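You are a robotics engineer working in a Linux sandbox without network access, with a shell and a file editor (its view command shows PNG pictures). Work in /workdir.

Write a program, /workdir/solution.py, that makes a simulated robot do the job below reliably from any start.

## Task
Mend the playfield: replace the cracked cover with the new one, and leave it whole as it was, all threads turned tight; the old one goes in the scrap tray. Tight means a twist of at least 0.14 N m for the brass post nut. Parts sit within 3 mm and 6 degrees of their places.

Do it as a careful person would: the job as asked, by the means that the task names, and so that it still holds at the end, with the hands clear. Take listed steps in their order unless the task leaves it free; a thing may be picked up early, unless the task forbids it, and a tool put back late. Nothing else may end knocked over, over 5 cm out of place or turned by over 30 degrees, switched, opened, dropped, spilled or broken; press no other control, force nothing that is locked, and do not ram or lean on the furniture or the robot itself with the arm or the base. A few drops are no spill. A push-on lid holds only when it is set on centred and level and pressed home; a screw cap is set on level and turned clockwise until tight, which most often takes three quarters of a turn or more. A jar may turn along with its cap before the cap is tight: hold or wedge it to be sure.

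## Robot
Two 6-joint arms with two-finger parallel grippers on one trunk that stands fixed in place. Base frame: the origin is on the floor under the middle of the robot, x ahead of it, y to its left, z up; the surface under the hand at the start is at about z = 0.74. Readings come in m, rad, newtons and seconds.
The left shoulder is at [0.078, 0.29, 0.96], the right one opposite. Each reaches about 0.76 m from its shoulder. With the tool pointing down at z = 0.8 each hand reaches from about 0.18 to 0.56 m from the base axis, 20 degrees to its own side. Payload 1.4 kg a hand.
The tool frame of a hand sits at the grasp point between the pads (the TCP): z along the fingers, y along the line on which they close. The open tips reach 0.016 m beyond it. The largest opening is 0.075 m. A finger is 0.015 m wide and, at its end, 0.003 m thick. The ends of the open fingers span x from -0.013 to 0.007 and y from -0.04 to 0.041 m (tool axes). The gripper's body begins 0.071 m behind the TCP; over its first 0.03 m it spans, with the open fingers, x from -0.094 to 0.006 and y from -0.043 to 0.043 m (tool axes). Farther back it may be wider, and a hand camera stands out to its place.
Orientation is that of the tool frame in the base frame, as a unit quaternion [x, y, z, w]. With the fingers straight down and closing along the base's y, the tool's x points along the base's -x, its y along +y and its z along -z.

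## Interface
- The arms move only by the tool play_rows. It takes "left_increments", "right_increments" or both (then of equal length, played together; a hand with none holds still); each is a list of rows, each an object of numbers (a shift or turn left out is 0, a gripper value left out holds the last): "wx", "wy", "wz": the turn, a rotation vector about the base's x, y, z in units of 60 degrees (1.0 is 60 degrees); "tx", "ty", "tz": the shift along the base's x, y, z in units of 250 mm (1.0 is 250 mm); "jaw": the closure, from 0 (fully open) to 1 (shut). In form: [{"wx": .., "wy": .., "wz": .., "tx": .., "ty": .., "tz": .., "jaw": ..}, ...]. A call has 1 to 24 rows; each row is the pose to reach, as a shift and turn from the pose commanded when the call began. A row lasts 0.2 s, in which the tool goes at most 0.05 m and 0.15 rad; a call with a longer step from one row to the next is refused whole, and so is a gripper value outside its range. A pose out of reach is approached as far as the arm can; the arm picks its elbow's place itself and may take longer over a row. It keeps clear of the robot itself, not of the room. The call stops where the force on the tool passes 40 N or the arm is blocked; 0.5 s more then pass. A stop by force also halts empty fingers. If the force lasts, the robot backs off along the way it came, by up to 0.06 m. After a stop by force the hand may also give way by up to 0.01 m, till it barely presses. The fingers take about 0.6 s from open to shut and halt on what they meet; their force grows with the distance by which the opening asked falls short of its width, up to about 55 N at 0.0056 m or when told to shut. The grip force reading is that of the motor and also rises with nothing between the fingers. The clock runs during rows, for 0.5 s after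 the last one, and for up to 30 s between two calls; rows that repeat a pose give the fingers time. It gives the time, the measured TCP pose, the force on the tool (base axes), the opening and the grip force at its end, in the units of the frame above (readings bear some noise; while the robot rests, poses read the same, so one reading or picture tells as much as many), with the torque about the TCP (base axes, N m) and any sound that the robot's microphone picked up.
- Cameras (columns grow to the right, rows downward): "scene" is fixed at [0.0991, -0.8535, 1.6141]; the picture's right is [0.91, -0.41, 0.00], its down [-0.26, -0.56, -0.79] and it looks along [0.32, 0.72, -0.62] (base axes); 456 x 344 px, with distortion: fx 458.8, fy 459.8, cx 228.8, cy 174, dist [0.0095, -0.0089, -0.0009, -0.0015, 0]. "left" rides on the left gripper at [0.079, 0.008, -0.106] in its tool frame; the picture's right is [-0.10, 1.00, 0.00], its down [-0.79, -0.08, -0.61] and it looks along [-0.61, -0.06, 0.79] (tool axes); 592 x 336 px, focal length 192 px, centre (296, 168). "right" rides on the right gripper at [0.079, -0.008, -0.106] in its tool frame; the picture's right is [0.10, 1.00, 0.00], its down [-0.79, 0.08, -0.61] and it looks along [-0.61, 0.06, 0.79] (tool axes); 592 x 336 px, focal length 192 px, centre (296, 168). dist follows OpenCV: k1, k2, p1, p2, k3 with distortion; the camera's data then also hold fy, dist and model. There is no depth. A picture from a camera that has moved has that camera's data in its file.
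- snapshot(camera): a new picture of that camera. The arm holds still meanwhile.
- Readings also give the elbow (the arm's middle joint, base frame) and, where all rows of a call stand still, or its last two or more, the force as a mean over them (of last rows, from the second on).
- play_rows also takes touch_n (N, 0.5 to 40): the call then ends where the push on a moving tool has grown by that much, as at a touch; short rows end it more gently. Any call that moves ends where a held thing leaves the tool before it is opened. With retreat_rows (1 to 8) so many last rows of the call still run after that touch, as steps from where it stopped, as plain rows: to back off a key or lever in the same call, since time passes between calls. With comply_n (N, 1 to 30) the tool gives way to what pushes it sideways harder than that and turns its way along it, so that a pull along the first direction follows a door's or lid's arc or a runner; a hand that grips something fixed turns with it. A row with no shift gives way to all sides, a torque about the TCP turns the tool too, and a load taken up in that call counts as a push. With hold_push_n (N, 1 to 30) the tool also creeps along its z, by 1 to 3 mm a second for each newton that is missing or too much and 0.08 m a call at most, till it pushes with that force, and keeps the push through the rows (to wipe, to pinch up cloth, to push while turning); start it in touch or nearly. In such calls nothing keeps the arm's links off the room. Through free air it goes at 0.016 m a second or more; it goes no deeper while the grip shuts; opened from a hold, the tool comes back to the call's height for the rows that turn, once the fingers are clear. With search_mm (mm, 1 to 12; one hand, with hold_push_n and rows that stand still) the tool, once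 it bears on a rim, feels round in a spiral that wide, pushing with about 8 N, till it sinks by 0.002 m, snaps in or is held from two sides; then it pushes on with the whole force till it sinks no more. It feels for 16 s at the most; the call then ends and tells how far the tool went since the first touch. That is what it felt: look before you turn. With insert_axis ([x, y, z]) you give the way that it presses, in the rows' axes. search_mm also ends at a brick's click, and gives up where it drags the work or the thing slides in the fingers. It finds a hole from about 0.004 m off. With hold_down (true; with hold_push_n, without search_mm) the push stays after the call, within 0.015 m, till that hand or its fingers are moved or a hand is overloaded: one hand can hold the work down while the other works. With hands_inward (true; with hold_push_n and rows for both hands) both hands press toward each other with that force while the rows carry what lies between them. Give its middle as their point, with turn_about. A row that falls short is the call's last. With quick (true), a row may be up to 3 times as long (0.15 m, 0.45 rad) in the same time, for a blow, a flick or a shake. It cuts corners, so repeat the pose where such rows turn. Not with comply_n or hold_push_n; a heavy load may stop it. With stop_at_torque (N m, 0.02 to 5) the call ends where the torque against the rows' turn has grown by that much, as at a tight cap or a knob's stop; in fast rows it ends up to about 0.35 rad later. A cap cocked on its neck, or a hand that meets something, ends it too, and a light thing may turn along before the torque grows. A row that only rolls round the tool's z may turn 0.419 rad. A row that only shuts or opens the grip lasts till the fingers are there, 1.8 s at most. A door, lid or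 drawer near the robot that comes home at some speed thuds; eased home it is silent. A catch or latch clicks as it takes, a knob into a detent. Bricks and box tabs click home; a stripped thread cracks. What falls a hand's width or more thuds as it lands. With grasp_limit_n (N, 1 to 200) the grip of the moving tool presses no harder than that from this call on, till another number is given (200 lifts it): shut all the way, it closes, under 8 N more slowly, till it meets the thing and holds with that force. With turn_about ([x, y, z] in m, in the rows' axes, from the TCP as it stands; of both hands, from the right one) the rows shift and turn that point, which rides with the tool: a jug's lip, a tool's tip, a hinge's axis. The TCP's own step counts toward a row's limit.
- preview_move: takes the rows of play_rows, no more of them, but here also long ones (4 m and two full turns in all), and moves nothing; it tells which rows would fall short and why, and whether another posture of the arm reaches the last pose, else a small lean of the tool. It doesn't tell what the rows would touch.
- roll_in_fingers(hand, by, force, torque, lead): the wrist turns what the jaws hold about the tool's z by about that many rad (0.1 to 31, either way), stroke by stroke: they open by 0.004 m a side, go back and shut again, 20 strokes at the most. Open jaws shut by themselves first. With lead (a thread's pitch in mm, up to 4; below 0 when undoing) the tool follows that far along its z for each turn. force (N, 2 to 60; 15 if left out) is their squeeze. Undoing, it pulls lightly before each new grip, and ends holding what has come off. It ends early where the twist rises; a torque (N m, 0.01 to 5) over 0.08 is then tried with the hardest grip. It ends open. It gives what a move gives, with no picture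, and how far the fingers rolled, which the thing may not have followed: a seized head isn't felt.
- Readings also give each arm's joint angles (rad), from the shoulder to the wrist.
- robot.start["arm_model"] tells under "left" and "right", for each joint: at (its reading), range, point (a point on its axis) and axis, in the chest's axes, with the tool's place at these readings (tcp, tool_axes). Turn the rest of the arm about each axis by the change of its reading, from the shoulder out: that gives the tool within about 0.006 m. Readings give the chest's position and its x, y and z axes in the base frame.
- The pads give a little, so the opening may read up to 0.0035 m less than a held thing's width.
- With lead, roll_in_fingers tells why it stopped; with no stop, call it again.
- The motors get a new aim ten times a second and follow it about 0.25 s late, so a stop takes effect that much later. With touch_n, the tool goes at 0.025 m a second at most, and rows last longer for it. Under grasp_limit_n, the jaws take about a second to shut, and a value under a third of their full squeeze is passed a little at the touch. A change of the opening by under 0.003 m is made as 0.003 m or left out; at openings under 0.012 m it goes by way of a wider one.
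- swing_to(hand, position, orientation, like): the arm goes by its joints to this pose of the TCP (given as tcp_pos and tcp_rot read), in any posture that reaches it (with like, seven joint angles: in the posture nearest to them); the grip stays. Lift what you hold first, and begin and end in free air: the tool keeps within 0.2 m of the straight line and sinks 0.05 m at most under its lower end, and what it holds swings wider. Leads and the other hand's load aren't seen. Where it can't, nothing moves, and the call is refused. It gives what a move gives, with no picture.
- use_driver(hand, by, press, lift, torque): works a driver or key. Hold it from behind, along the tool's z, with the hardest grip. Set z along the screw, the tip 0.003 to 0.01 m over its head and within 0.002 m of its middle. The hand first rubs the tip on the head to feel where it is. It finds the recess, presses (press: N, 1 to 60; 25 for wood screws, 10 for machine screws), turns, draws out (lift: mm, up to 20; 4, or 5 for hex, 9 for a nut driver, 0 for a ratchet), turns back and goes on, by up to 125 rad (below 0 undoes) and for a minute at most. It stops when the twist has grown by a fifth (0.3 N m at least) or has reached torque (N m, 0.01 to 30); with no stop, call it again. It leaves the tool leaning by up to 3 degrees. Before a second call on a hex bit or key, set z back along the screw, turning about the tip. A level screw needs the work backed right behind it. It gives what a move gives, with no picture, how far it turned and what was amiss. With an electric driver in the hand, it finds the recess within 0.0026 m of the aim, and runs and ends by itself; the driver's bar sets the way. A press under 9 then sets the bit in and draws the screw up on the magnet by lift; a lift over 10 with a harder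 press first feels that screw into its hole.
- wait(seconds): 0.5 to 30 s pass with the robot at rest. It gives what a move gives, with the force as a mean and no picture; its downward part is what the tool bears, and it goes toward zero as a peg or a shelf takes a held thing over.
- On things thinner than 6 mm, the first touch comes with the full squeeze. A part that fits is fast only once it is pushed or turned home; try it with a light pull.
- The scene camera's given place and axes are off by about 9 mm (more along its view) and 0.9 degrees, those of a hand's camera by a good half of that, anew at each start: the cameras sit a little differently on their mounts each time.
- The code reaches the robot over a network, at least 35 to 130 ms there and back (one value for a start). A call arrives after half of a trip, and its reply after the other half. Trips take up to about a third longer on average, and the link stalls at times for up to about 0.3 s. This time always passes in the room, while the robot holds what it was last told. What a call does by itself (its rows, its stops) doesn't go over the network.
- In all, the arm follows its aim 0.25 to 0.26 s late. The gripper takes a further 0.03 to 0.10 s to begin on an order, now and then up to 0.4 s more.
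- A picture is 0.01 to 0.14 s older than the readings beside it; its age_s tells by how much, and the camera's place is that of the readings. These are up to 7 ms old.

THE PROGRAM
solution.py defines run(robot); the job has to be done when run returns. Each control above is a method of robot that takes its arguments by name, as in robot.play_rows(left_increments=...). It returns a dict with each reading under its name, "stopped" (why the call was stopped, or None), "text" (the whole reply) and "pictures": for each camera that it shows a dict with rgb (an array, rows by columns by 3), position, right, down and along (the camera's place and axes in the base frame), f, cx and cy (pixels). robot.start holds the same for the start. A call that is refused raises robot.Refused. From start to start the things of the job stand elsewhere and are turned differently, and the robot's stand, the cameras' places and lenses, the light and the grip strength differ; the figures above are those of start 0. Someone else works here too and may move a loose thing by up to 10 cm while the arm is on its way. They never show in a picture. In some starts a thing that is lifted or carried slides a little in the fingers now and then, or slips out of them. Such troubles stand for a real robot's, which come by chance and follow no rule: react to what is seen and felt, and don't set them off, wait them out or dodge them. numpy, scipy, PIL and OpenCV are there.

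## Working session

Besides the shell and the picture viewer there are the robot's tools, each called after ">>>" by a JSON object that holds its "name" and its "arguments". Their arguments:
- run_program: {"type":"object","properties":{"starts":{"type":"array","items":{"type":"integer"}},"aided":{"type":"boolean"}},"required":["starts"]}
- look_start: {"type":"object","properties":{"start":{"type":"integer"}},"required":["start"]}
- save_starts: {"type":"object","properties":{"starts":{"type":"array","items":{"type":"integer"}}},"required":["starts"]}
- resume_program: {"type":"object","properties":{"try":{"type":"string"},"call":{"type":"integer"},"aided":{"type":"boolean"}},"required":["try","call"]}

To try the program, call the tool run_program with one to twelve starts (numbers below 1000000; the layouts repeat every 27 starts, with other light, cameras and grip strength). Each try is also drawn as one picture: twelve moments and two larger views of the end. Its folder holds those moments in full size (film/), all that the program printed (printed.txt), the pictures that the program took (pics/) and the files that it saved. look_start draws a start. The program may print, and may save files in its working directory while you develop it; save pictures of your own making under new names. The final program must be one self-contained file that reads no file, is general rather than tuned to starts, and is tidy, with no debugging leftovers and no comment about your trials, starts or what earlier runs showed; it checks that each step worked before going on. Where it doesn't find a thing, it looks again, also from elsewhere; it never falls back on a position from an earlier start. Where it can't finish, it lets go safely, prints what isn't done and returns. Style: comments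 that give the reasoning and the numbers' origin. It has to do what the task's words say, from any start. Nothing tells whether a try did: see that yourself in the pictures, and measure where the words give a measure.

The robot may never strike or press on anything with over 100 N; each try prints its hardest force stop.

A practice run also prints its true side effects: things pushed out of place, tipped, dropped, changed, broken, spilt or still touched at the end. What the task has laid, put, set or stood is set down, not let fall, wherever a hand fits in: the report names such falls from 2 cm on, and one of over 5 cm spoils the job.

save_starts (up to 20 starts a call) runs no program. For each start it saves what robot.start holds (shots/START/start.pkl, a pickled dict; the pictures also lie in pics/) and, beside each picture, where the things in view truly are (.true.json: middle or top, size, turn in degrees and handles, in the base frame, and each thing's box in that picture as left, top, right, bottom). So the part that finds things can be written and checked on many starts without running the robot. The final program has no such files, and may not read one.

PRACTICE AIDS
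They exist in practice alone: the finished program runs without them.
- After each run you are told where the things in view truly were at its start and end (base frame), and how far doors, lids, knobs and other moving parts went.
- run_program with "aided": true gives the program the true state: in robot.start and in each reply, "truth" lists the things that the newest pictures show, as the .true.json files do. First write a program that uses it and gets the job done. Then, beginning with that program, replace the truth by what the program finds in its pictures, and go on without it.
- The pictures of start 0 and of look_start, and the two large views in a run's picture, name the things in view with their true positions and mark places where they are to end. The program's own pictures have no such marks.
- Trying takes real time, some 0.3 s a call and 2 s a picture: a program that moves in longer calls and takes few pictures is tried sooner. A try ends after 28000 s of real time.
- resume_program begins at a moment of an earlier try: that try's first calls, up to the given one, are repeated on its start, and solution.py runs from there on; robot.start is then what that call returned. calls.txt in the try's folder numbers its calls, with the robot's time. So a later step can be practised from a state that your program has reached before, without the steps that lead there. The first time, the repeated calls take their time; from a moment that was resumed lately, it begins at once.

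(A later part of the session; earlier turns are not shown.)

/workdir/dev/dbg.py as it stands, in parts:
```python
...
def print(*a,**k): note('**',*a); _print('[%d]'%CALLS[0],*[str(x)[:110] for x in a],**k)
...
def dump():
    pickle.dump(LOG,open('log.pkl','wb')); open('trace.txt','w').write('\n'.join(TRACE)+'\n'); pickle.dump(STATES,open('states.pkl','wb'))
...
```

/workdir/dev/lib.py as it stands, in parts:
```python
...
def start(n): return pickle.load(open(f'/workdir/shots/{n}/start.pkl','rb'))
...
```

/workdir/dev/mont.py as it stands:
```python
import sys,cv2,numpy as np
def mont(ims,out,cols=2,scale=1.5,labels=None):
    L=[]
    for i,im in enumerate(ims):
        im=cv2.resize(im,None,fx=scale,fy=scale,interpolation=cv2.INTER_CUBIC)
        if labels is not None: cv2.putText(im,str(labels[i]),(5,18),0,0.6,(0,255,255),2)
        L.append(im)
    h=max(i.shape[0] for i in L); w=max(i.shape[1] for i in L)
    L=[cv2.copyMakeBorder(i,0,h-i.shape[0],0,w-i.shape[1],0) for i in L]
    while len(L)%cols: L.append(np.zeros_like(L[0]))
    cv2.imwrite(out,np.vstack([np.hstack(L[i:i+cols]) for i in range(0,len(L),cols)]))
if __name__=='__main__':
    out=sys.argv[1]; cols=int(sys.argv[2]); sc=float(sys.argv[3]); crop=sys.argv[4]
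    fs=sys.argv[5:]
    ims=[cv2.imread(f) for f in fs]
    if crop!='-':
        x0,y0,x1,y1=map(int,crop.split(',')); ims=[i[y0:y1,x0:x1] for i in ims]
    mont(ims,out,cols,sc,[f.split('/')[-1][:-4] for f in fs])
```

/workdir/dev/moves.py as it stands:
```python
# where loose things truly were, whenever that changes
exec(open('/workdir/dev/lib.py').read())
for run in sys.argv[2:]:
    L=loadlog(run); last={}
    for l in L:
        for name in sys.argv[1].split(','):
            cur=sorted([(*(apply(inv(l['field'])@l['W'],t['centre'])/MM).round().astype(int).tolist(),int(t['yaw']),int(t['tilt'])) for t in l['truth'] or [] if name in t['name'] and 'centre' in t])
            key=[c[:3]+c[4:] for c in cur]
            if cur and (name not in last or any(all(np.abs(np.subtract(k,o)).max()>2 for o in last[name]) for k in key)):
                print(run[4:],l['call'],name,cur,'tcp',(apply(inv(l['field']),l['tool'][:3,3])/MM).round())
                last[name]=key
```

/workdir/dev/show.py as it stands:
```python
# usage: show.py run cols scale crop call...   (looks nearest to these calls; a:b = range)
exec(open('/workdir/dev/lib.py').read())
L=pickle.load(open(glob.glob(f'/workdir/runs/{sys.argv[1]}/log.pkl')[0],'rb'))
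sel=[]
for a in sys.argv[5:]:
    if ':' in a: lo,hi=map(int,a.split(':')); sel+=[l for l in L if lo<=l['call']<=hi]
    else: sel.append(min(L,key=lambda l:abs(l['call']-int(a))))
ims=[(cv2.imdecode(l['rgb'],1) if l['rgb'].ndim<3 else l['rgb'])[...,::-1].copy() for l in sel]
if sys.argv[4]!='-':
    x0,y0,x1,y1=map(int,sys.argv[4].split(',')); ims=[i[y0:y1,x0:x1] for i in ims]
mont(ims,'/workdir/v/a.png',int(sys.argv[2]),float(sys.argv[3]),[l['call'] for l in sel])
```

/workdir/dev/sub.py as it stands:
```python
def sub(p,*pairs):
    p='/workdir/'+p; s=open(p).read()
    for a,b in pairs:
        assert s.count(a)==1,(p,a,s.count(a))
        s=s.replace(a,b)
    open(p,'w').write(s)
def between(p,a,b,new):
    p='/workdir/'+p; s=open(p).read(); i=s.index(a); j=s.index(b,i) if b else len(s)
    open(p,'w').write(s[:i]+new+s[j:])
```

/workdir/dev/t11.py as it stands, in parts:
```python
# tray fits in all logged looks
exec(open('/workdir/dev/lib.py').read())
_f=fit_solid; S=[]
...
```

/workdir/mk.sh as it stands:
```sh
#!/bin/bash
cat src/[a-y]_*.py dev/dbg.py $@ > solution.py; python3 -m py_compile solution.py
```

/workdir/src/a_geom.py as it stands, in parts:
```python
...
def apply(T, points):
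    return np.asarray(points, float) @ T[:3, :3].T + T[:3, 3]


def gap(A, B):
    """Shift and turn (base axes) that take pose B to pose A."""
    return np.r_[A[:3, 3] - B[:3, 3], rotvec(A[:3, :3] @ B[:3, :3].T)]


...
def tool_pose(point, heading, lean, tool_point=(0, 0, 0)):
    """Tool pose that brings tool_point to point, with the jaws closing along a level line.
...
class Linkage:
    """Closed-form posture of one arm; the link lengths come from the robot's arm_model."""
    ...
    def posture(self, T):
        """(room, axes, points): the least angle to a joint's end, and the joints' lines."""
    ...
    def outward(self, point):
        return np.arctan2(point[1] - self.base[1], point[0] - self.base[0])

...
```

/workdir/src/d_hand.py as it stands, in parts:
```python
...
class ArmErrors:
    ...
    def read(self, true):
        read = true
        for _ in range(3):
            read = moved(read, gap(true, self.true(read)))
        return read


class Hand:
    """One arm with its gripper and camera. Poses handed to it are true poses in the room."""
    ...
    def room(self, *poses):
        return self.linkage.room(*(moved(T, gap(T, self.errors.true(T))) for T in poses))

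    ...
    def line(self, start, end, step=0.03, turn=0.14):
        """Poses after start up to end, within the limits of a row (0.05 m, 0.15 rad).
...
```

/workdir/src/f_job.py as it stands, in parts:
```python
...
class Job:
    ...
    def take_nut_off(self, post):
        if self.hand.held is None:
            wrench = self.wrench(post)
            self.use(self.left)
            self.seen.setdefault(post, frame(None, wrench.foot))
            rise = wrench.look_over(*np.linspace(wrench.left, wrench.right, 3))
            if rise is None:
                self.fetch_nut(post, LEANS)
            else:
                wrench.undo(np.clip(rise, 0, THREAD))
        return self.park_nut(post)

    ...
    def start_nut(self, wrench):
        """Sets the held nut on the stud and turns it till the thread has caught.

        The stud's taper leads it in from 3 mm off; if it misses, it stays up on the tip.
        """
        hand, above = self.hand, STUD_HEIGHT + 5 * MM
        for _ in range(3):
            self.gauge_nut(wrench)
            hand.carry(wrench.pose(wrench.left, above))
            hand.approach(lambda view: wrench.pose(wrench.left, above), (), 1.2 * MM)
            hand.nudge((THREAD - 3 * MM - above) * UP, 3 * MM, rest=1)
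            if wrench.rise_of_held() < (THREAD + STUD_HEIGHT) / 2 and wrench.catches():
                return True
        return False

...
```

>>> {"name": "run_program", "arguments": {"starts": [101,102,103,104,105,106,107,108,109,110,111,118], "aided": true}}

```text
start 101: the program ran to its end; ended at 709 s after 360 calls; force stops 0; side effects: none; picture: runs/015_start101/film.png
truly, at the start (base frame, m): new cover middle [0.382, 0.22, 0.755], turned -50.0 degrees; brass post nut middle [0.543, 0.084, 0.803], turned -78.0 degrees; brass post nut middle [0.445, 0.027, 0.803], turned -78.0 degrees; cracked cover middle [0.494, 0.056, 0.794], turned -78.0 degrees; scrap top [0.535, -0.176, 0.744], turned -78.0 degrees; cover rest middle [0.373, 0.22, 0.747], turned -50.0 degrees; scrap tray middle [0.535, -0.176, 0.752], turned -78.0 degrees
truly, at the end (base frame, m): new cover middle [0.493, 0.055, 0.794], turned -79.0 degrees; brass post nut middle [0.543, 0.084, 0.803], turned -27.0 degrees; brass post nut middle [0.445, 0.027, 0.803], turned -88.0 degrees; cracked cover middle [0.535, -0.182, 0.745], turned -79.0 degrees; scrap top [0.535, -0.176, 0.744], turned -78.0 degrees; cover rest middle [0.373, 0.22, 0.747], turned -50.0 degrees; scrap tray middle [0.535, -0.176, 0.752], turned -78.0 degrees; spring peg block middle [0.583, -0.482, 0.75], turned -78.0 degrees

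start 102: the program ran to its end; ended at 639 s after 304 calls; force stops 0; side effects: none; picture: runs/015_start102/film.png
truly, at the start (base frame, m): new cover middle [0.365, 0.236, 0.755], turned -74.0 degrees; brass post nut middle [0.508, 0.119, 0.803], turned -78.0 degrees; brass post nut middle [0.409, 0.062, 0.803], turned -78.0 degrees; cracked cover middle [0.459, 0.091, 0.794], turned -78.0 degrees; scrap top [0.5, -0.14, 0.744], turned -78.0 degrees; cover rest middle [0.357, 0.24, 0.747], turned -74.0 degrees; scrap tray middle [0.5, -0.14, 0.752], turned -78.0 degrees; playfield leaflet middle [0.698, 0.104, 0.873], turned -78.0 degrees
truly, at the end (base frame, m): new cover middle [0.459, 0.091, 0.794], turned -78.0 degrees; brass post nut middle [0.508, 0.119, 0.803], turned -42.0 degrees; brass post nut middle [0.409, 0.062, 0.803], turned -60.0 degrees; cracked cover middle [0.501, -0.144, 0.745], turned -79.0 degrees; scrap top [0.5, -0.14, 0.744], turned -78.0 degrees; cover rest middle [0.357, 0.24, 0.747], turned -74.0 degrees; long shooter spring middle [0.538, -0.398, 0.784], turned -78.0 degrees; short barrel spring middle [0.548, -0.447, 0.759], turned -78.0 degrees; spring peg block middle [0.548, -0.447, 0.75], turned -78.0 degrees; scrap tray middle [0.5, -0.14, 0.752], turned -78.0 degrees

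start 103: the program ran to its end; ended at 715 s after 352 calls; force stops 0; side effects: none; picture: runs/015_start103/film.png
truly, at the start (base frame, m): new cover middle [0.337, 0.174, 0.755], turned -90.0 degrees; brass post nut middle [0.508, 0.049, 0.803], turned -78.0 degrees; brass post nut middle [0.409, -0.008, 0.803], turned -78.0 degrees; cracked cover middle [0.459, 0.02, 0.794], turned -78.0 degrees; scrap top [0.5, -0.211, 0.744], turned -78.0 degrees; cover rest middle [0.329, 0.18, 0.747], turned -90.0 degrees; scrap tray middle [0.5, -0.211, 0.752], turned -78.0 degrees; playfield leaflet middle [0.698, 0.034, 0.873], turned -78.0 degrees
truly, at the end (base frame, m): new cover middle [0.458, 0.02, 0.794], turned -78.0 degrees; brass post nut middle [0.508, 0.049, 0.803], turned -33.0 degrees; brass post nut middle [0.409, -0.008, 0.803], turned -75.0 degrees; cracked cover middle [0.5, -0.217, 0.745], turned -79.0 degrees; scrap top [0.5, -0.211, 0.744], turned -78.0 degrees; cover rest middle [0.329, 0.18, 0.747], turned -90.0 degrees; scrap tray middle [0.5, -0.211, 0.752], turned -78.0 degrees; long shooter spring middle [0.538, -0.469, 0.784], turned -78.0 degrees; short barrel spring middle [0.548, -0.518, 0.759], turned -78.0 degrees; spring peg block middle [0.548, -0.518, 0.75], turned -78.0 degrees; brass shooter collar middle [0.558, -0.567, 0.755], turned -78.0 degrees

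start 104: the program ran to its end; ended at 688 s after 338 calls; force stops 0; side effects: none; picture: runs/015_start104/film.png
truly, at the start (base frame, m): new cover middle [0.485, 0.233, 0.755], turned -80.0 degrees; brass post nut middle [0.543, 0.084, 0.803], turned -78.0 degrees; brass post nut middle [0.445, 0.027, 0.803], turned -78.0 degrees; cracked cover middle [0.494, 0.056, 0.794], turned -78.0 degrees; scrap top [0.535, -0.176, 0.744], turned -78.0 degrees; cover rest middle [0.477, 0.238, 0.747], turned -80.0 degrees; scrap tray middle [0.535, -0.176, 0.752], turned -78.0 degrees
truly, at the end (base frame, m): new cover middle [0.494, 0.055, 0.794], turned -78.0 degrees; brass post nut middle [0.543, 0.084, 0.803], turned 3.0 degrees; brass post nut middle [0.445, 0.027, 0.803], turned -61.0 degrees; cracked cover middle [0.536, -0.181, 0.745], turned -78.0 degrees; scrap top [0.535, -0.176, 0.744], turned -78.0 degrees; cover rest middle [0.477, 0.238, 0.747], turned -80.0 degrees; long shooter spring middle [0.573, -0.434, 0.784], turned -78.0 degrees; scrap tray middle [0.535, -0.176, 0.752], turned -78.0 degrees; spring peg block middle [0.583, -0.482, 0.75], turned -78.0 degrees

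start 105: the program ran to its end; ended at 346 s after 185 calls; force stops 0; side effects: none; picture: runs/015_start105/film.png
truly, at the start (base frame, m): new cover middle [0.249, 0.313, 0.755], turned -70.0 degrees; brass post nut middle [0.472, 0.226, 0.803], turned -78.0 degrees; brass post nut middle [0.374, 0.169, 0.803], turned -78.0 degrees; cracked cover middle [0.423, 0.197, 0.794], turned -78.0 degrees; scrap top [0.465, -0.034, 0.744], turned -78.0 degrees; cover rest middle [0.24, 0.316, 0.747], turned -70.0 degrees; scrap tray middle [0.465, -0.034, 0.752], turned -78.0 degrees; long shooter spring middle [0.502, -0.292, 0.784], turned -78.0 degrees; playfield leaflet middle [0.663, 0.211, 0.873], turned -78.0 degrees
truly, at the end (base frame, m): new cover middle [0.249, 0.313, 0.755], turned -70.0 degrees; brass post nut middle [0.449, 0.263, 0.772], turned -143.0 degrees; brass post nut middle [0.346, 0.219, 0.772], turned -140.0 degrees; cracked cover middle [0.46, -0.04, 0.745], turned -79.0 degrees; scrap top [0.465, -0.034, 0.744], turned -78.0 degrees; cover rest middle [0.24, 0.316, 0.747], turned -70.0 degrees; long shooter spring middle [0.502, -0.292, 0.784], turned -78.0 degrees; short barrel spring middle [0.512, -0.341, 0.759], turned -78.0 degrees; spring peg block middle [0.512, -0.341, 0.75], turned -78.0 degrees; brass shooter collar middle [0.522, -0.39, 0.755], turned -78.0 degrees; shooter rod middle [0.55, -0.527, 0.841], turned -78.0 degrees; scrap tray middle [0.465, -0.034, 0.752], turned -78.0 degrees; playfield leaflet middle [0.663, 0.211, 0.873], turned -78.0 degrees
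[129] Trying again: a place is out of the left arm's reach
[134] Trying again: a place is out of the left arm's reach
[139] Trying again: a place is out of the left arm's reach
[144] Trying again: a place is out of the left arm's reach
[149] Trying again: a place is out of the left arm's reach
[154] Trying again: a place is out of the left arm's reach
[159] Trying again: a place is out of the left arm's reach
[164] Trying again: a place is out of the left arm's reach
[169] Trying again: a place is out of the left arm's reach
[174] Trying again: a place is out of the left arm's reach
[179] Trying again: a place is out of the left arm's reach
[184] Trying again: a place is out of the left arm's reach
[184] Not done: fit the new cover, put on the far nut, put on the near nut

start 106: the program ran to its end; ended at 671 s after 312 calls; force stops 0; side effects: none; picture: runs/015_start106/film.png
truly, at the start (base frame, m): new cover middle [0.377, 0.345, 0.755], turned -91.0 degrees; brass post nut middle [0.508, 0.19, 0.803], turned -78.0 degrees; brass post nut middle [0.409, 0.133, 0.803], turned -78.0 degrees; cracked cover middle [0.459, 0.162, 0.794], turned -78.0 degrees; scrap top [0.5, -0.07, 0.744], turned -78.0 degrees; cover rest middle [0.37, 0.351, 0.747], turned -91.0 degrees; scrap tray middle [0.5, -0.07, 0.752], turned -78.0 degrees; playfield leaflet middle [0.698, 0.175, 0.873], turned -78.0 degrees
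truly, at the end (base frame, m): new cover middle [0.459, 0.161, 0.794], turned -78.0 degrees; brass post nut middle [0.508, 0.19, 0.803], turned -134.0 degrees; brass post nut middle [0.409, 0.133, 0.803], turned -54.0 degrees; cracked cover middle [0.494, -0.076, 0.745], turned -79.0 degrees; scrap top [0.5, -0.07, 0.744], turned -78.0 degrees; cover rest middle [0.37, 0.351, 0.747], turned -91.0 degrees; long shooter spring middle [0.538, -0.327, 0.784], turned -78.0 degrees; short barrel spring middle [0.548, -0.376, 0.759], turned -78.0 degrees; spring peg block middle [0.548, -0.376, 0.75], turned -78.0 degrees; brass shooter collar middle [0.558, -0.425, 0.755], turned -78.0 degrees; scrap tray middle [0.5, -0.07, 0.752], turned -78.0 degrees; shooter rod middle [0.586, -0.563, 0.841], turned -78.0 degrees

start 107: the program ran to its end; ended at 630 s after 294 calls; force stops 0; side effects: none; picture: runs/015_start107/film.png
truly, at the start (base frame, m): new cover middle [0.387, 0.243, 0.755], turned -70.0 degrees; brass post nut middle [0.508, 0.119, 0.803], turned -78.0 degrees; brass post nut middle [0.409, 0.062, 0.803], turned -78.0 degrees; cracked cover middle [0.459, 0.091, 0.794], turned -78.0 degrees; scrap top [0.5, -0.14, 0.744], turned -78.0 degrees; cover rest middle [0.378, 0.246, 0.747], turned -70.0 degrees; scrap tray middle [0.5, -0.14, 0.752], turned -78.0 degrees; playfield leaflet middle [0.698, 0.104, 0.873], turned -78.0 degrees
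truly, at the end (base frame, m): new cover middle [0.459, 0.091, 0.794], turned -78.0 degrees; brass post nut middle [0.508, 0.119, 0.803], turned -47.0 degrees; brass post nut middle [0.409, 0.062, 0.803], turned -58.0 degrees; cracked cover middle [0.503, -0.144, 0.745], turned -79.0 degrees; scrap top [0.5, -0.14, 0.744], turned -78.0 degrees; cover rest middle [0.378, 0.246, 0.747], turned -70.0 degrees; long shooter spring middle [0.538, -0.398, 0.784], turned -78.0 degrees; scrap tray middle [0.5, -0.14, 0.752], turned -78.0 degrees; spring peg block middle [0.548, -0.447, 0.75], turned -78.0 degrees

start 108: the program ran to its end; ended at 693 s after 336 calls; force stops 0; side effects: none; picture: runs/015_start108/film.png
truly, at the start (base frame, m): new cover middle [0.388, 0.198, 0.755], turned -79.0 degrees; brass post nut middle [0.543, 0.084, 0.803], turned -78.0 degrees; brass post nut middle [0.445, 0.027, 0.803], turned -78.0 degrees; cracked cover middle [0.494, 0.056, 0.794], turned -78.0 degrees; scrap top [0.535, -0.176, 0.744], turned -78.0 degrees; cover rest middle [0.38, 0.202, 0.747], turned -79.0 degrees; scrap tray middle [0.535, -0.176, 0.752], turned -78.0 degrees
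truly, at the end (base frame, m): new cover middle [0.493, 0.056, 0.794], turned -78.0 degrees; brass post nut middle [0.543, 0.084, 0.803], turned 86.0 degrees; brass post nut middle [0.445, 0.027, 0.803], turned -57.0 degrees; cracked cover middle [0.536, -0.18, 0.745], turned -79.0 degrees; scrap top [0.535, -0.176, 0.744], turned -78.0 degrees; cover rest middle [0.38, 0.202, 0.747], turned -79.0 degrees; long shooter spring middle [0.573, -0.434, 0.784], turned -78.0 degrees; scrap tray middle [0.535, -0.176, 0.752], turned -78.0 degrees; spring peg block middle [0.583, -0.482, 0.75], turned -78.0 degrees

start 109: the program ran to its end; ended at 645 s after 312 calls; force stops 0; side effects: none; picture: runs/015_start109/film.png
truly, at the start (base frame, m): new cover middle [0.487, 0.285, 0.755], turned -48.0 degrees; brass post nut middle [0.508, 0.119, 0.803], turned -78.0 degrees; brass post nut middle [0.409, 0.062, 0.803], turned -78.0 degrees; cracked cover middle [0.459, 0.091, 0.794], turned -78.0 degrees; scrap top [0.5, -0.14, 0.744], turned -78.0 degrees; cover rest middle [0.478, 0.284, 0.747], turned -48.0 degrees; scrap tray middle [0.5, -0.14, 0.752], turned -78.0 degrees; playfield leaflet middle [0.698, 0.104, 0.873], turned -78.0 degrees
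truly, at the end (base frame, m): new cover middle [0.459, 0.091, 0.794], turned -78.0 degrees; brass post nut middle [0.508, 0.119, 0.803], turned -40.0 degrees; brass post nut middle [0.409, 0.062, 0.803], turned -58.0 degrees; cracked cover middle [0.498, -0.146, 0.745], turned -79.0 degrees; scrap top [0.5, -0.14, 0.744], turned -78.0 degrees; cover rest middle [0.478, 0.284, 0.747], turned -48.0 degrees; long shooter spring middle [0.538, -0.398, 0.784], turned -78.0 degrees; spring peg block middle [0.548, -0.447, 0.75], turned -78.0 degrees; scrap tray middle [0.5, -0.14, 0.752], turned -78.0 degrees

start 110: the program ran to its end; ended at 634 s after 296 calls; force stops 0; side effects: none; picture: runs/015_start110/film.png
truly, at the start (base frame, m): new cover middle [0.312, 0.222, 0.755], turned -69.0 degrees; brass post nut middle [0.508, 0.119, 0.803], turned -78.0 degrees; brass post nut middle [0.409, 0.062, 0.803], turned -78.0 degrees; cracked cover middle [0.459, 0.091, 0.794], turned -78.0 degrees; scrap top [0.5, -0.14, 0.744], turned -78.0 degrees; cover rest middle [0.304, 0.225, 0.747], turned -69.0 degrees; scrap tray middle [0.5, -0.14, 0.752], turned -78.0 degrees; playfield leaflet middle [0.698, 0.104, 0.873], turned -78.0 degrees
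truly, at the end (base frame, m): new cover middle [0.459, 0.09, 0.794], turned -78.0 degrees; brass post nut middle [0.508, 0.119, 0.803], turned -49.0 degrees; brass post nut middle [0.409, 0.062, 0.803], turned -53.0 degrees; cracked cover middle [0.501, -0.144, 0.745], turned -79.0 degrees; cover rest middle [0.304, 0.225, 0.747], turned -69.0 degrees; long shooter spring middle [0.538, -0.398, 0.784], turned -78.0 degrees; short barrel spring middle [0.548, -0.447, 0.759], turned -78.0 degrees; scrap tray middle [0.5, -0.14, 0.752], turned -78.0 degrees; spring peg block middle [0.548, -0.447, 0.75], turned -78.0 degrees

start 111: the program ran to its end; ended at 628 s after 291 calls; force stops 0; side effects: none; picture: runs/015_start111/film.png
truly, at the start (base frame, m): new cover middle [0.491, 0.381, 0.755], turned -66.0 degrees; brass post nut middle [0.543, 0.226, 0.803], turned -78.0 degrees; brass post nut middle [0.445, 0.169, 0.803], turned -78.0 degrees; cracked cover middle [0.494, 0.197, 0.794], turned -78.0 degrees; scrap top [0.535, -0.034, 0.744], turned -78.0 degrees; cover rest middle [0.482, 0.384, 0.747], turned -66.0 degrees; scrap tray middle [0.535, -0.034, 0.752], turned -78.0 degrees
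truly, at the end (base frame, m): new cover middle [0.494, 0.196, 0.794], turned -78.0 degrees; brass post nut middle [0.543, 0.226, 0.803], turned -44.0 degrees; brass post nut middle [0.445, 0.169, 0.803], turned -55.0 degrees; cracked cover middle [0.535, -0.04, 0.745], turned -78.0 degrees; scrap top [0.535, -0.034, 0.744], turned -78.0 degrees; cover rest middle [0.482, 0.384, 0.747], turned -66.0 degrees; long shooter spring middle [0.573, -0.292, 0.784], turned -78.0 degrees; short barrel spring middle [0.583, -0.341, 0.759], turned -78.0 degrees; spring peg block middle [0.583, -0.341, 0.75], turned -78.0 degrees; brass shooter collar middle [0.593, -0.39, 0.755], turned -78.0 degrees

start 118: the program ran to its end; ended at 582 s after 267 calls; force stops 0; side effects: none; picture: runs/015_start118/film.png
truly, at the start (base frame, m): new cover middle [0.518, 0.351, 0.755], turned -56.0 degrees; brass post nut middle [0.579, 0.19, 0.803], turned -78.0 degrees; brass post nut middle [0.48, 0.133, 0.803], turned -78.0 degrees; cracked cover middle [0.529, 0.162, 0.794], turned -78.0 degrees; scrap top [0.571, -0.07, 0.744], turned -78.0 degrees; cover rest middle [0.509, 0.353, 0.747], turned -56.0 degrees; scrap tray middle [0.571, -0.07, 0.752], turned -78.0 degrees
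truly, at the end (base frame, m): new cover middle [0.518, 0.351, 0.755], turned -56.0 degrees; brass post nut middle [0.558, 0.229, 0.772], turned -72.0 degrees; brass post nut middle [0.452, 0.184, 0.772], turned -146.0 degrees; cracked cover middle [0.57, -0.074, 0.745], turned -78.0 degrees; scrap top [0.571, -0.07, 0.744], turned -78.0 degrees; cover rest middle [0.509, 0.353, 0.747], turned -56.0 degrees; long shooter spring middle [0.608, -0.327, 0.784], turned -78.0 degrees; short barrel spring middle [0.618, -0.376, 0.759], turned -78.0 degrees; spring peg block middle [0.618, -0.376, 0.75], turned -78.0 degrees; brass shooter collar middle [0.628, -0.425, 0.755], turned -78.0 degrees
[134] Trying again: a cover is not where it was
[152] Trying again: the right hand lost what it held
[161] Trying again: a cover cannot be reached
[169] Trying again: a cover cannot be reached
[180] Trying again: a cover is not where it was
[187] Trying again: a cover cannot be reached
[195] Trying again: a cover cannot be reached
[206] Trying again: a cover is not where it was
[216] Trying again: a cover is not where it was
[223] Trying again: a cover cannot be reached
[234] Trying again: a cover is not where it was
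[266] Not done: scrap the old cover, fit the new cover, put on the far nut, put on the near nut
```

```bash
cd /workdir; for r in runs/015_*; do echo -n "${r#runs/015_start}: "; grep -E 'take_nut left|gauge|rise_of|catches|drag|look_over' $r/trace.txt | sed -n '3,$p' | sed -E 's/^\[[0-9]+ t[0-9]+\] +//; s/take_nut left \[[^]]*\] held/H/; s/ w 0.0[0-9]+//; s/look_over None//; s/look_over/LO/; s/rise_of_held/r/; s/catches True/C/; s/gauge/G/; s/drag/d/; s/  */ /g' | tr '\n' ' '; echo; done; sed -n '/>> fit_new/,$p' runs/015_start105/trace.txt | head -8 | cut -c1-220;  sed -n '/>> scrap/,$p' runs/015_start118/trace.txt | head -50 | cut -c1-200
```

```text
101:  H [ 2.7 0. 20.7] G [ 4.3 0.1 17.5] r 5.2mm C LO 0.3mm d 0.080 d 0.220 d 0.225 d 0.337  H [ 0.4 0. 19.3] G [ 2.9 0. 15.8] r 5.7mm C LO -0.1mm d 0.067 d 0.230 
102:  H [ 1.6 0. 19.4] G [ 2.4 -0.2 17.9] r 5.0mm C LO 0.5mm d 0.047 d 0.213  H [ 1.8 0. 18.8] G [ 1.5 -0.2 19. ] r 5.6mm C LO -0.5mm d 0.048 d 0.222 
103:  H [ 1.9 0. 20. ] G [ 3.9 -0. 17.7] r 5.2mm C LO 0.2mm d 0.065 d 0.253  H [ 2.6 0. 21. ] G [ 4. -0. 18.6] r 4.4mm C LO 0.1mm d 0.055 d 0.193 d 0.205 d 0.330 
104:  H [ 4.2 0. 20.9] G [ 5.3 0. 19. ] r 5.0mm C LO 0.3mm d 0.070 d 0.293  H [ 1.1 0. 20.8] G [ 1.3 -0.1 19.3] r 5.7mm C LO -0.0mm d 0.050 d 0.273 
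105: 
106:  H [ 2.3 0. 18.9] G [ 3.1 0.2 17.2] r 4.7mm C LO 0.4mm d 0.037 d 0.215  H [ 0.9 0. 21.2] G [ 3. 0.1 17. ] r 4.9mm C LO -0.1mm d 0.042 d 0.215 
107:  H [ 1.2 0. 20.6] G [ 1.9 -0.2 19.7] r 3.7mm C LO 0.5mm d 0.057 d 0.267  H [ 1.1 0. 22.1] G [ 2.2 -0.1 19.2] r 4.9mm C LO 0.0mm d 0.033 d 0.237 
108:  H [ 3.7 0. 20.7] G [ 5.4 0. 17.9] r 5.3mm C LO 0.4mm d 0.065 d 0.308  H [ 1.7 0. 21.1] G [ 4.1 -0.1 16.8] r 5.7mm C LO 0.4mm d 0.045 d 0.252 
109:  H [ 1.9 0. 19.5] G [ 4.2 -0.1 19.7] r 4.7mm C LO 0.4mm d 0.042 d 0.240  H [ 1.4 0. 21.3] G [ 2.7 -0.3 18.7] r 4.8mm C LO -0.0mm d 0.047 d 0.260 
110:  H [ 2.1 0. 20.9] G [ 2.2 0.2 16.9] r 4.7mm C LO 0.4mm d 0.063 d 0.258  H [ 2.3 0. 21.1] G [ 1.8 -0.1 20.5] r 4.8mm C LO -1.1mm d 0.032 d 0.267 
111:  H [ 1.6 0. 20.4] G [ 3. -0. 18.4] r 4.7mm C LO 0.3mm d 0.038 d 0.232  H [ 1.2 0. 21.3] G [ 1.3 0. 20.1] r 4.7mm C LO -0.4mm d 0.050 d 0.232 
118: 
[126 t286] >> fit_new_cover
[127 t290] !! play_rows ["left hand out of reach, approached as far as the arm can: row 13 (row 13: the arm would meet the robot's body; short by "]
[128 t291] !! play_rows ["left hand out of reach, approached as far as the arm can: row 2 (row 2: the arm would meet the robot's body; short by 0."]
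[129 t292] !! play_rows ["left hand out of reach, approached as far as the arm can: row 2 (row 2: the arm would meet the robot's body; short by 0."]
[129 t292] ** Trying again: a place is out of the left arm's reach
[131 t294] >> fit_new_cover
[132 t295] !! play_rows ["left hand out of reach, approached as far as the arm can: row 2 (row 2: the arm would meet the robot's body; short by 0."]
[133 t296] !! play_rows ["left hand out of reach, approached as far as the arm can: row 2 (row 2: the arm would meet the robot's body; short by 0."]
[119 t278] >> scrap_old_cover
[122 t285]    tray (array([199.,   1., -24.]), 0)
[125 t293]    find_cover [-35.   6.  31.] tilt 0
[134 t306]    approach [ -2.5   2.1 -40.4] [ 2.   3.4 -9. ] [-1.5 -1.2 -4.6]
[134 t306] ** Trying again: a cover is not where it was
[136 t308] >> scrap_old_cover
[138 t311]    tray (array([199.,   0., -24.]), 0)
[141 t319]    find_cover [-35.   6.  31.] tilt 1
[148 t331]    approach [  1.1   0.6 -40.5] [  0.3   0.5 -16.6] [0.6 0.2 0.2]
[151 t334]    held False [-14.9 -11.5  24.4] [119.8 -90.3 -43.6]
[151 t334]    take_cover right lean 40 held [-14.9 -11.5  24.4] w 0.049
[152 t337] !! play_rows ['stopped in row 9 (right hand): the held thing left the tool; the commanded pose is now the measured one']
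[152 t337] ** Trying again: the right hand lost what it held
[154 t339] >> scrap_old_cover
[156 t342]    tray (array([199.,   0., -24.]), 0)
[161 t356]    find_cover [ 60.  29. -14.] tilt 4
[161 t356] ** Trying again: a cover cannot be reached
[163 t362] >> scrap_old_cover
[166 t369]    tray (array([199.,   1., -24.]), 0)
[169 t377]    find_cover [ 63.  34. -19.] tilt 4
[169 t377] ** Trying again: a cover cannot be reached
[171 t381] >> scrap_old_cover
[174 t388]    tray (array([199.,   1., -24.]), 0)
[177 t396]    find_cover [ 62.  32. -18.] tilt 4
[180 t406]    approach
[180 t406] ** Trying again: a cover is not where it was
[182 t408] >> scrap_old_cover
[184 t411]    tray (array([199.,   1., -24.]), 0)
[187 t419]    find_cover [ 64.  38. -22.] tilt 3
[187 t419] ** Trying again: a cover cannot be reached
[189 t423] >> scrap_old_cover
[192 t430]    tray (array([199.,   1., -24.]), 0)
[195 t438]    find_cover [ 61.  31. -16.] tilt 5
[195 t438] ** Trying again: a cover cannot be reached
[197 t441] >> scrap_old_cover
[200 t449]    tray (array([199.,   1., -24.]), 0)
[203 t456]    find_cover [ 60.  30. -13.] tilt 7
[206 t468]    approach
[206 t468] ** Trying again: a cover is not where it was
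[208 t470] >> scrap_old_cover
[210 t472]    tray (array([199.,   1., -24.]), 0)
[213 t480]    find_cover [ 62.  34. -18.] tilt 5
[216 t491]    approach
[216 t491] ** Trying again: a cover is not where it was
[218 t493] >> scrap_old_cover
[220 t496]   (no anchor)
[220 t496]    tray (array([207., -24., -20.]), 0)
[223 t504]    find_cover [ 60.  31. -15.] tilt 4
[223 t504] ** Trying again: a cover cannot be reached
[225 t508] >> scrap_old_cover
```

```bash
cd /workdir; python3 dev/moves.py 'cracked' 015_start118 | cut -c1-150; python3 dev/show.py 015_start118 3 0.75 - 131 134 148 151 156 161; sed -n '/>> scrap/,$p' runs/015_start118/trace.txt | tail -22 | cut -c1-160; python3 dev/moves.py 'brass,new cover,scrap tray' $(cd runs; ls -d 015_*) | awk '{print $1}' | uniq -c | tr '\n' ' '
```

```text
start118 3 cracked [(-35, 6, 30, -78, 0)] tcp [203. -40. 101.]
start118 151 cracked [(-34, 6, 43, -78, 0)] tcp [-39. -22.  51.]
start118 156 cracked [(49, 8, 14, -69, 16)] tcp [210. -38. 104.]
start118 234 cracked [(47, 11, 14, -67, 16)] tcp [60. 23. 33.]
start118 238 cracked [(53, 20, 2, -56, 0)] tcp [206. -41.  99.]
start118 261 cracked [(203, -5, 39, -78, 0)] tcp [195. -10.  54.]
start118 263 cracked [(203, -5, 2, -78, 0)] tcp [195.  -9.  17.]
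[216 t491]    approach
[216 t491] ** Trying again: a cover is not where it was
[218 t493] >> scrap_old_cover
[220 t496]   (no anchor)
[220 t496]    tray (array([207., -24., -20.]), 0)
[223 t504]    find_cover [ 60.  31. -15.] tilt 4
[223 t504] ** Trying again: a cover cannot be reached
[225 t508] >> scrap_old_cover
[228 t515]    tray (array([199.,  -1., -20.]), 0)
[231 t523]    find_cover [ 61.  33. -17.] tilt 4
[234 t534]    approach
[234 t534] ** Trying again: a cover is not where it was
[236 t536] >> scrap_old_cover
[238 t539]    tray (array([199.,  -1., -20.]), 0)
[241 t546]    find_cover [52. 21.  3.] tilt 0
[256 t564]    approach [ -0.1   1.6 -40.9] [ 1.3  1.5 -9. ] [-1.1 -0.4 -5.5] [-1.1 -0.5 -4.9] [-0.9 -0.4 -5. ] [-1.  -0.4 -4.9] [-1.  -0.5 -4.8]
[259 t568]    held True [ 4.1 -9.2 14.7] [116.3 -98.4 -37.9]
[259 t568]    take_cover right lean 36 held [ 4.1 -9.2 14.7] w 0.041
[261 t572]    tray (array([199.,  -0., -20.]), 1)
[261 t572]    held True [ 4.1 -9.2 14.7] [116.4 -98.5 -38. ]
[264 t576]    lower [205.  -1. -15.] tilt 0
[266 t578] ** Not done: scrap the old cover, fit the new cover, put on the far nut, put on the near nut
     27 start101      27 start102      24 start103      27 start104       8 start105      22 start106      24 start107      21 start108      25 start109      24 start110      23 start111       8 start118 
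```

View /workdir/v/a.png

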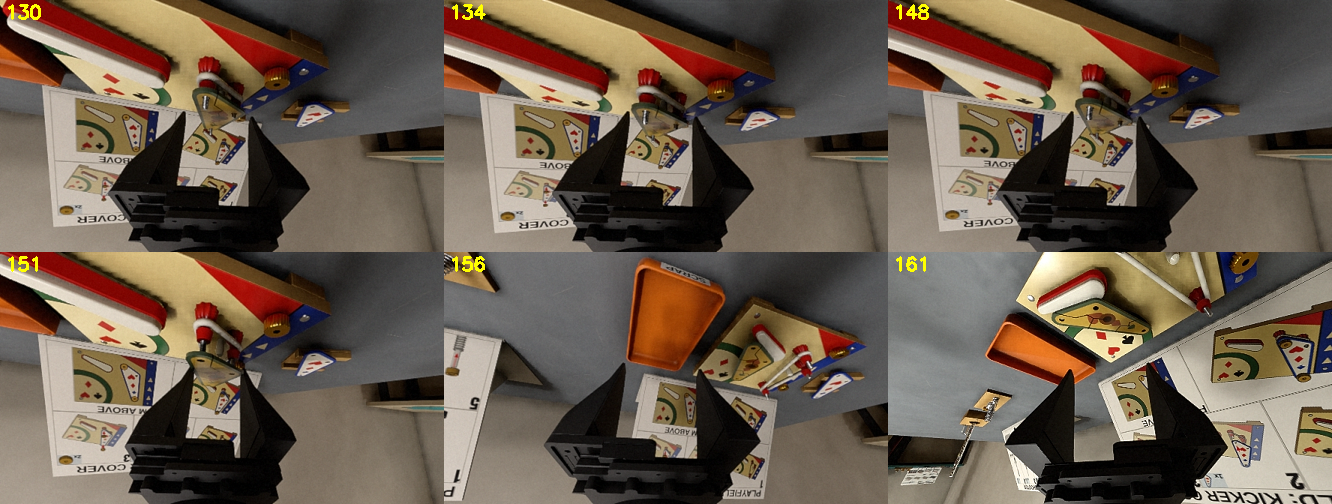

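```bash
cd /workdir
cat > dev/e10.py <<'E'
def run(robot):
    hand=Hand(robot,'left'); R=[]; rng=np.random.default_rng(int(robot.start['left_tcp_pos'][0]*1e4)); shown=0
    for k in range(700):
        p=np.array([rng.uniform(.12,.34),rng.uniform(-.15,.55),rng.choice([.752,.80,.87])]); lean=np.radians(rng.choice([-30,-10,10,10,25,45])); turn=rng.uniform(-1.8,1.8)
        T=tool_pose(p,hand.linkage.outward(p)+turn,lean)
        if hand.linkage.room(T)<.05: continue
        d=gap(T,hand.aim)/np.repeat([.25,np.pi/3],3)
        r=robot.preview_move(left_increments=[dict(zip(("tx","ty","tz","wx","wy","wz"),d.tolist()))])
        R.append((T,lean,turn,r['text']))
    pickle.dump(R,open('prev.pkl','wb'))
E
./mk.sh dev/e10.py
```

```text
(no output)
```

>>> {"name": "run_program", "arguments": {"starts": [0,1]}}

```text
start 0: the program ran to its end; ended at 71 s after 628 calls; force stops 0; side effects: none; picture: runs/016_start0/film.png
truly, at the start (base frame, m): new cover middle [0.388, 0.198, 0.755], turned -79.0 degrees; brass post nut middle [0.543, 0.084, 0.803], turned -78.0 degrees; brass post nut middle [0.445, 0.027, 0.803], turned -78.0 degrees; cracked cover middle [0.494, 0.056, 0.794], turned -78.0 degrees; scrap top [0.535, -0.176, 0.744], turned -78.0 degrees; cover rest middle [0.38, 0.202, 0.747], turned -79.0 degrees; scrap tray middle [0.535, -0.176, 0.752], turned -78.0 degrees
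truly, at the end (base frame, m): new cover middle [0.388, 0.198, 0.755], turned -79.0 degrees; brass post nut middle [0.543, 0.084, 0.803], turned -78.0 degrees; brass post nut middle [0.445, 0.027, 0.803], turned -78.0 degrees; cracked cover middle [0.494, 0.056, 0.794], turned -78.0 degrees; scrap top [0.535, -0.176, 0.744], turned -78.0 degrees; cover rest middle [0.38, 0.202, 0.747], turned -79.0 degrees; scrap tray middle [0.535, -0.176, 0.752], turned -78.0 degrees

start 1: the program ran to its end; ended at 38 s after 643 calls; force stops 0; side effects: none; picture: runs/016_start1/film.png
truly, at the start (base frame, m): new cover middle [0.487, 0.285, 0.755], turned -48.0 degrees; brass post nut middle [0.508, 0.119, 0.803], turned -78.0 degrees; brass post nut middle [0.409, 0.062, 0.803], turned -78.0 degrees; cracked cover middle [0.459, 0.091, 0.794], turned -78.0 degrees; scrap top [0.5, -0.14, 0.744], turned -78.0 degrees; cover rest middle [0.478, 0.284, 0.747], turned -48.0 degrees; scrap tray middle [0.5, -0.14, 0.752], turned -78.0 degrees; playfield leaflet middle [0.698, 0.104, 0.873], turned -78.0 degrees
truly, at the end (base frame, m): new cover middle [0.487, 0.285, 0.755], turned -48.0 degrees; brass post nut middle [0.508, 0.119, 0.803], turned -78.0 degrees; brass post nut middle [0.409, 0.062, 0.803], turned -78.0 degrees; cracked cover middle [0.459, 0.091, 0.794], turned -78.0 degrees; scrap top [0.5, -0.14, 0.744], turned -78.0 degrees; cover rest middle [0.478, 0.284, 0.747], turned -48.0 degrees; scrap tray middle [0.5, -0.14, 0.752], turned -78.0 degrees; playfield leaflet middle [0.698, 0.104, 0.873], turned -78.0 degrees
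```

```bash
cd /workdir; python3 - <<'E'
exec(open('/workdir/dev/lib.py').read())
import collections,re
R=pickle.load(open('runs/016_start0/prev.pkl','rb'))+pickle.load(open('runs/016_start1/prev.pkl','rb'))
C=collections.Counter(re.sub(r'[-\d.]+','#',r[3])[:230] for r in R)
for k,v in C.most_common(6): print(v,k)
lk=Linkage(start(0),'left'); print(lk.base,lk.offset,lk.upper,lk.fore,lk.link,lk.tool)
im=np.full((720,1320,3),255,np.uint8)
for T,lean,turn,t in R:
    body='body' in t; bad='short' in t and 'would fall short' in t or 'short by' in t
    _,ax,pt=lk.posture(T); col=(0,0,255) if body else (255,0,0) if bad else (0,170,0)
    for k,p in enumerate((T[:3,3],pt[3],pt[4])):
        cv2.circle(im,(int(k*440+p[0]*900+40),int(720-(p[1]+.2)*900)),3,col,-1)
for k in range(3):
    cv2.drawMarker(im,(int(k*440+40),int(720-.2*900)),(0,0,0)); cv2.drawMarker(im,(int(k*440+lk.base[0]*900+40),int(720-(lk.base[1]+.2)*900)),(0,0,0))
cv2.imwrite('v/a.png',im)
E
```

```text
540 every row is in reach
211 left hand would fall short: row # (row #: the arm would meet the other arm; short by # m and # rad; no clear posture reaches the last pose from here)
168 left hand would fall short: row # (row #: the arm would meet the robot's body; short by # m and # rad; no clear posture reaches the last pose from here)
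166 left hand would fall short: row # (row #: the arm would meet the robot's body; short by # m and # rad; no clear posture reaches the last pose from here; it does with the tool turned by [#, #, #] rad about the base axes)
155 left hand would fall short: row # (row #: the arm would meet the other arm; short by # m and # rad; no clear posture reaches the last pose from here; it does with the tool turned by [#, #, #] rad about the base axes)
20 left hand would fall short: row # (row #: the arm would meet the robot's body; short by # m and # rad; another posture of the arm reaches the last pose)
[0.1 0.3 1. ] 0.020008498194517242 0.2639528177534765 0.25229863257655605 0.07398303122265658 [0.  0.  0.2]
```

View /workdir/v/a.png

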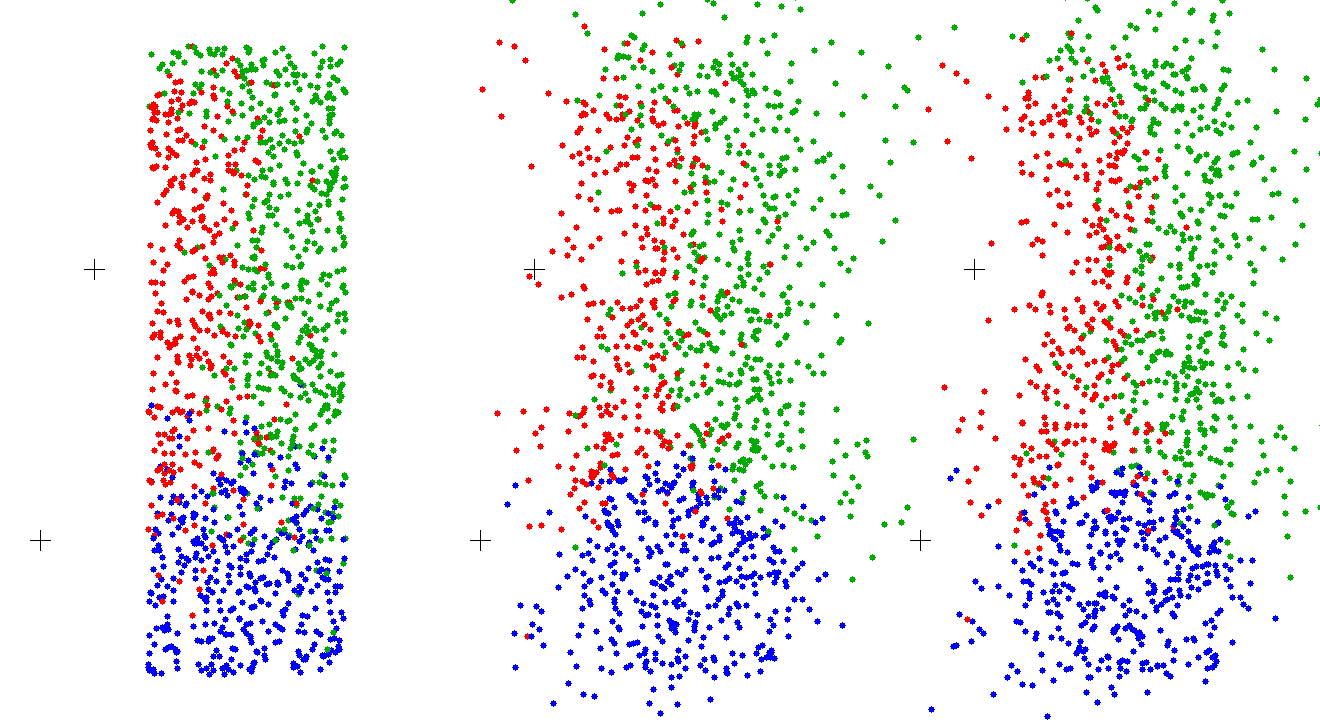

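```bash
cd /workdir; python3 - <<'E'
exec(open('/workdir/dev/lib.py').read())
R=pickle.load(open('runs/016_start0/prev.pkl','rb'))+pickle.load(open('runs/016_start1/prev.pkl','rb'))
lk=Linkage(start(0),'left'); F=[];Y=[]
for T,lean,turn,t in R:
    if 'other arm' in t: continue
    _,ax,pt=lk.posture(T); cam=apply(T,[.085,0,-.11]); bod=apply(T,[-.09,0,-.09])
    F.append([T[0,3],pt[3][0],pt[4][0],cam[0],bod[0],T[1,3],T[2,3],lean,turn]); Y.append('body' in t)
F=np.array(F);Y=np.array(Y); print(len(Y),Y.sum())
res=[]
for th in itertools.product([.12,.16,.18,.2,.22],np.arange(.1,.27,.02),np.arange(.14,.27,.01),np.arange(.08,.2,.01)):
    ok=(F[:,:4]>th).all(1); res.append((int((ok&Y).sum()),int((ok&~Y).sum()),np.round(th,2).tolist()))
for m in (0,2,5,10): print(max([r for r in res if r[0]<=m],key=lambda r:r[1]),(~Y).sum())
np.set_printoptions(precision=3)
b=F[Y]; print(b[np.argsort(-b[:,2])[:14]])
E
```

```text
895 354
(0, 309, [0.22, 0.1, 0.26, 0.19]) 541
(2, 351, [0.22, 0.1, 0.25, 0.18]) 541
(5, 369, [0.22, 0.1, 0.24, 0.18]) 541
(10, 397, [0.12, 0.1, 0.24, 0.17]) 541
[[ 0.177  0.33   0.296  0.158  0.298  0.37   0.8   -0.524 -0.723]
 [ 0.18   0.322  0.289  0.163  0.29   0.359  0.87  -0.524 -0.914]
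 [ 0.171  0.322  0.286  0.153  0.288  0.293  0.8   -0.524 -0.245]
 [ 0.268  0.275  0.282  0.171  0.337  0.02   0.752  0.175  0.598]
 [ 0.214  0.276  0.273  0.308  0.214  0.055  0.752  0.785 -1.312]
 [ 0.259  0.265  0.273  0.159  0.33   0.079  0.752  0.175  0.601]
 [ 0.254  0.256  0.268  0.151  0.327  0.253  0.752  0.175  0.195]
 [ 0.256  0.266  0.266  0.183  0.307  0.099  0.752  0.175  1.588]
 [ 0.145  0.292  0.265  0.126  0.267  0.433  0.87  -0.524 -1.091]
 [ 0.141  0.293  0.261  0.123  0.263  0.388  0.87  -0.524 -0.714]
 [ 0.153  0.295  0.261  0.136  0.263  0.327  0.752 -0.524  0.181]
 [ 0.245  0.247  0.259  0.143  0.317  0.265  0.752  0.175  0.309]
 [ 0.246  0.248  0.258  0.16   0.307  0.322  0.752  0.175 -0.694]
 [ 0.137  0.29   0.257  0.119  0.259  0.384  0.8   -0.524 -0.953]]
```

```bash
cd /workdir; cat > /tmp/fitbody.py <<'E'
exec(open('/workdir/dev/lib.py').read())
from scipy.optimize import minimize
R=pickle.load(open('runs/016_start0/prev.pkl','rb'))+pickle.load(open('runs/016_start1/prev.pkl','rb'))
lk=Linkage(start(0),'left'); Ts=[];W=[];Y=[]
for T,lean,turn,t in R:
    if 'other arm' in t: continue
    Ts.append(T); W.append(lk.posture(T)[2][3]); Y.append('body' in t)
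Ts=np.array(Ts);W=np.array(W);Y=np.array(Y)
im=np.full((640,1320,3),255,np.uint8)
P=[Ts[:,:3,:3]@np.array(p)+Ts[:,:3,3] for p in ([.085,0,-.11],[0,0,-.17],[0,0,0])]
th=[.19,.25,.2]
for k in range(3):
    others=np.all([P[j][:,0]>th[j]-.03*(j!=0) for j in range(3) if j!=k],0)
    for p,y in zip(P[k][others],Y[others]): cv2.circle(im,(int(k*440+p[0]*1000),int(640-(p[1]+.02)*1000)),3,(0,0,255) if y else (0,170,0),-1)
    for x in (.1,.2,.3): cv2.line(im,(int(k*440+x*1000),0),(int(k*440+x*1000),640),(180,180,180))
for y in np.arange(0,.6,.1): cv2.line(im,(0,int(620-y*1000)),(1320,int(620-y*1000)),(180,180,180))
cv2.imwrite('v/a.png',im)
E
python3 /tmp/fitbody.py
```

```text
(no output)
```

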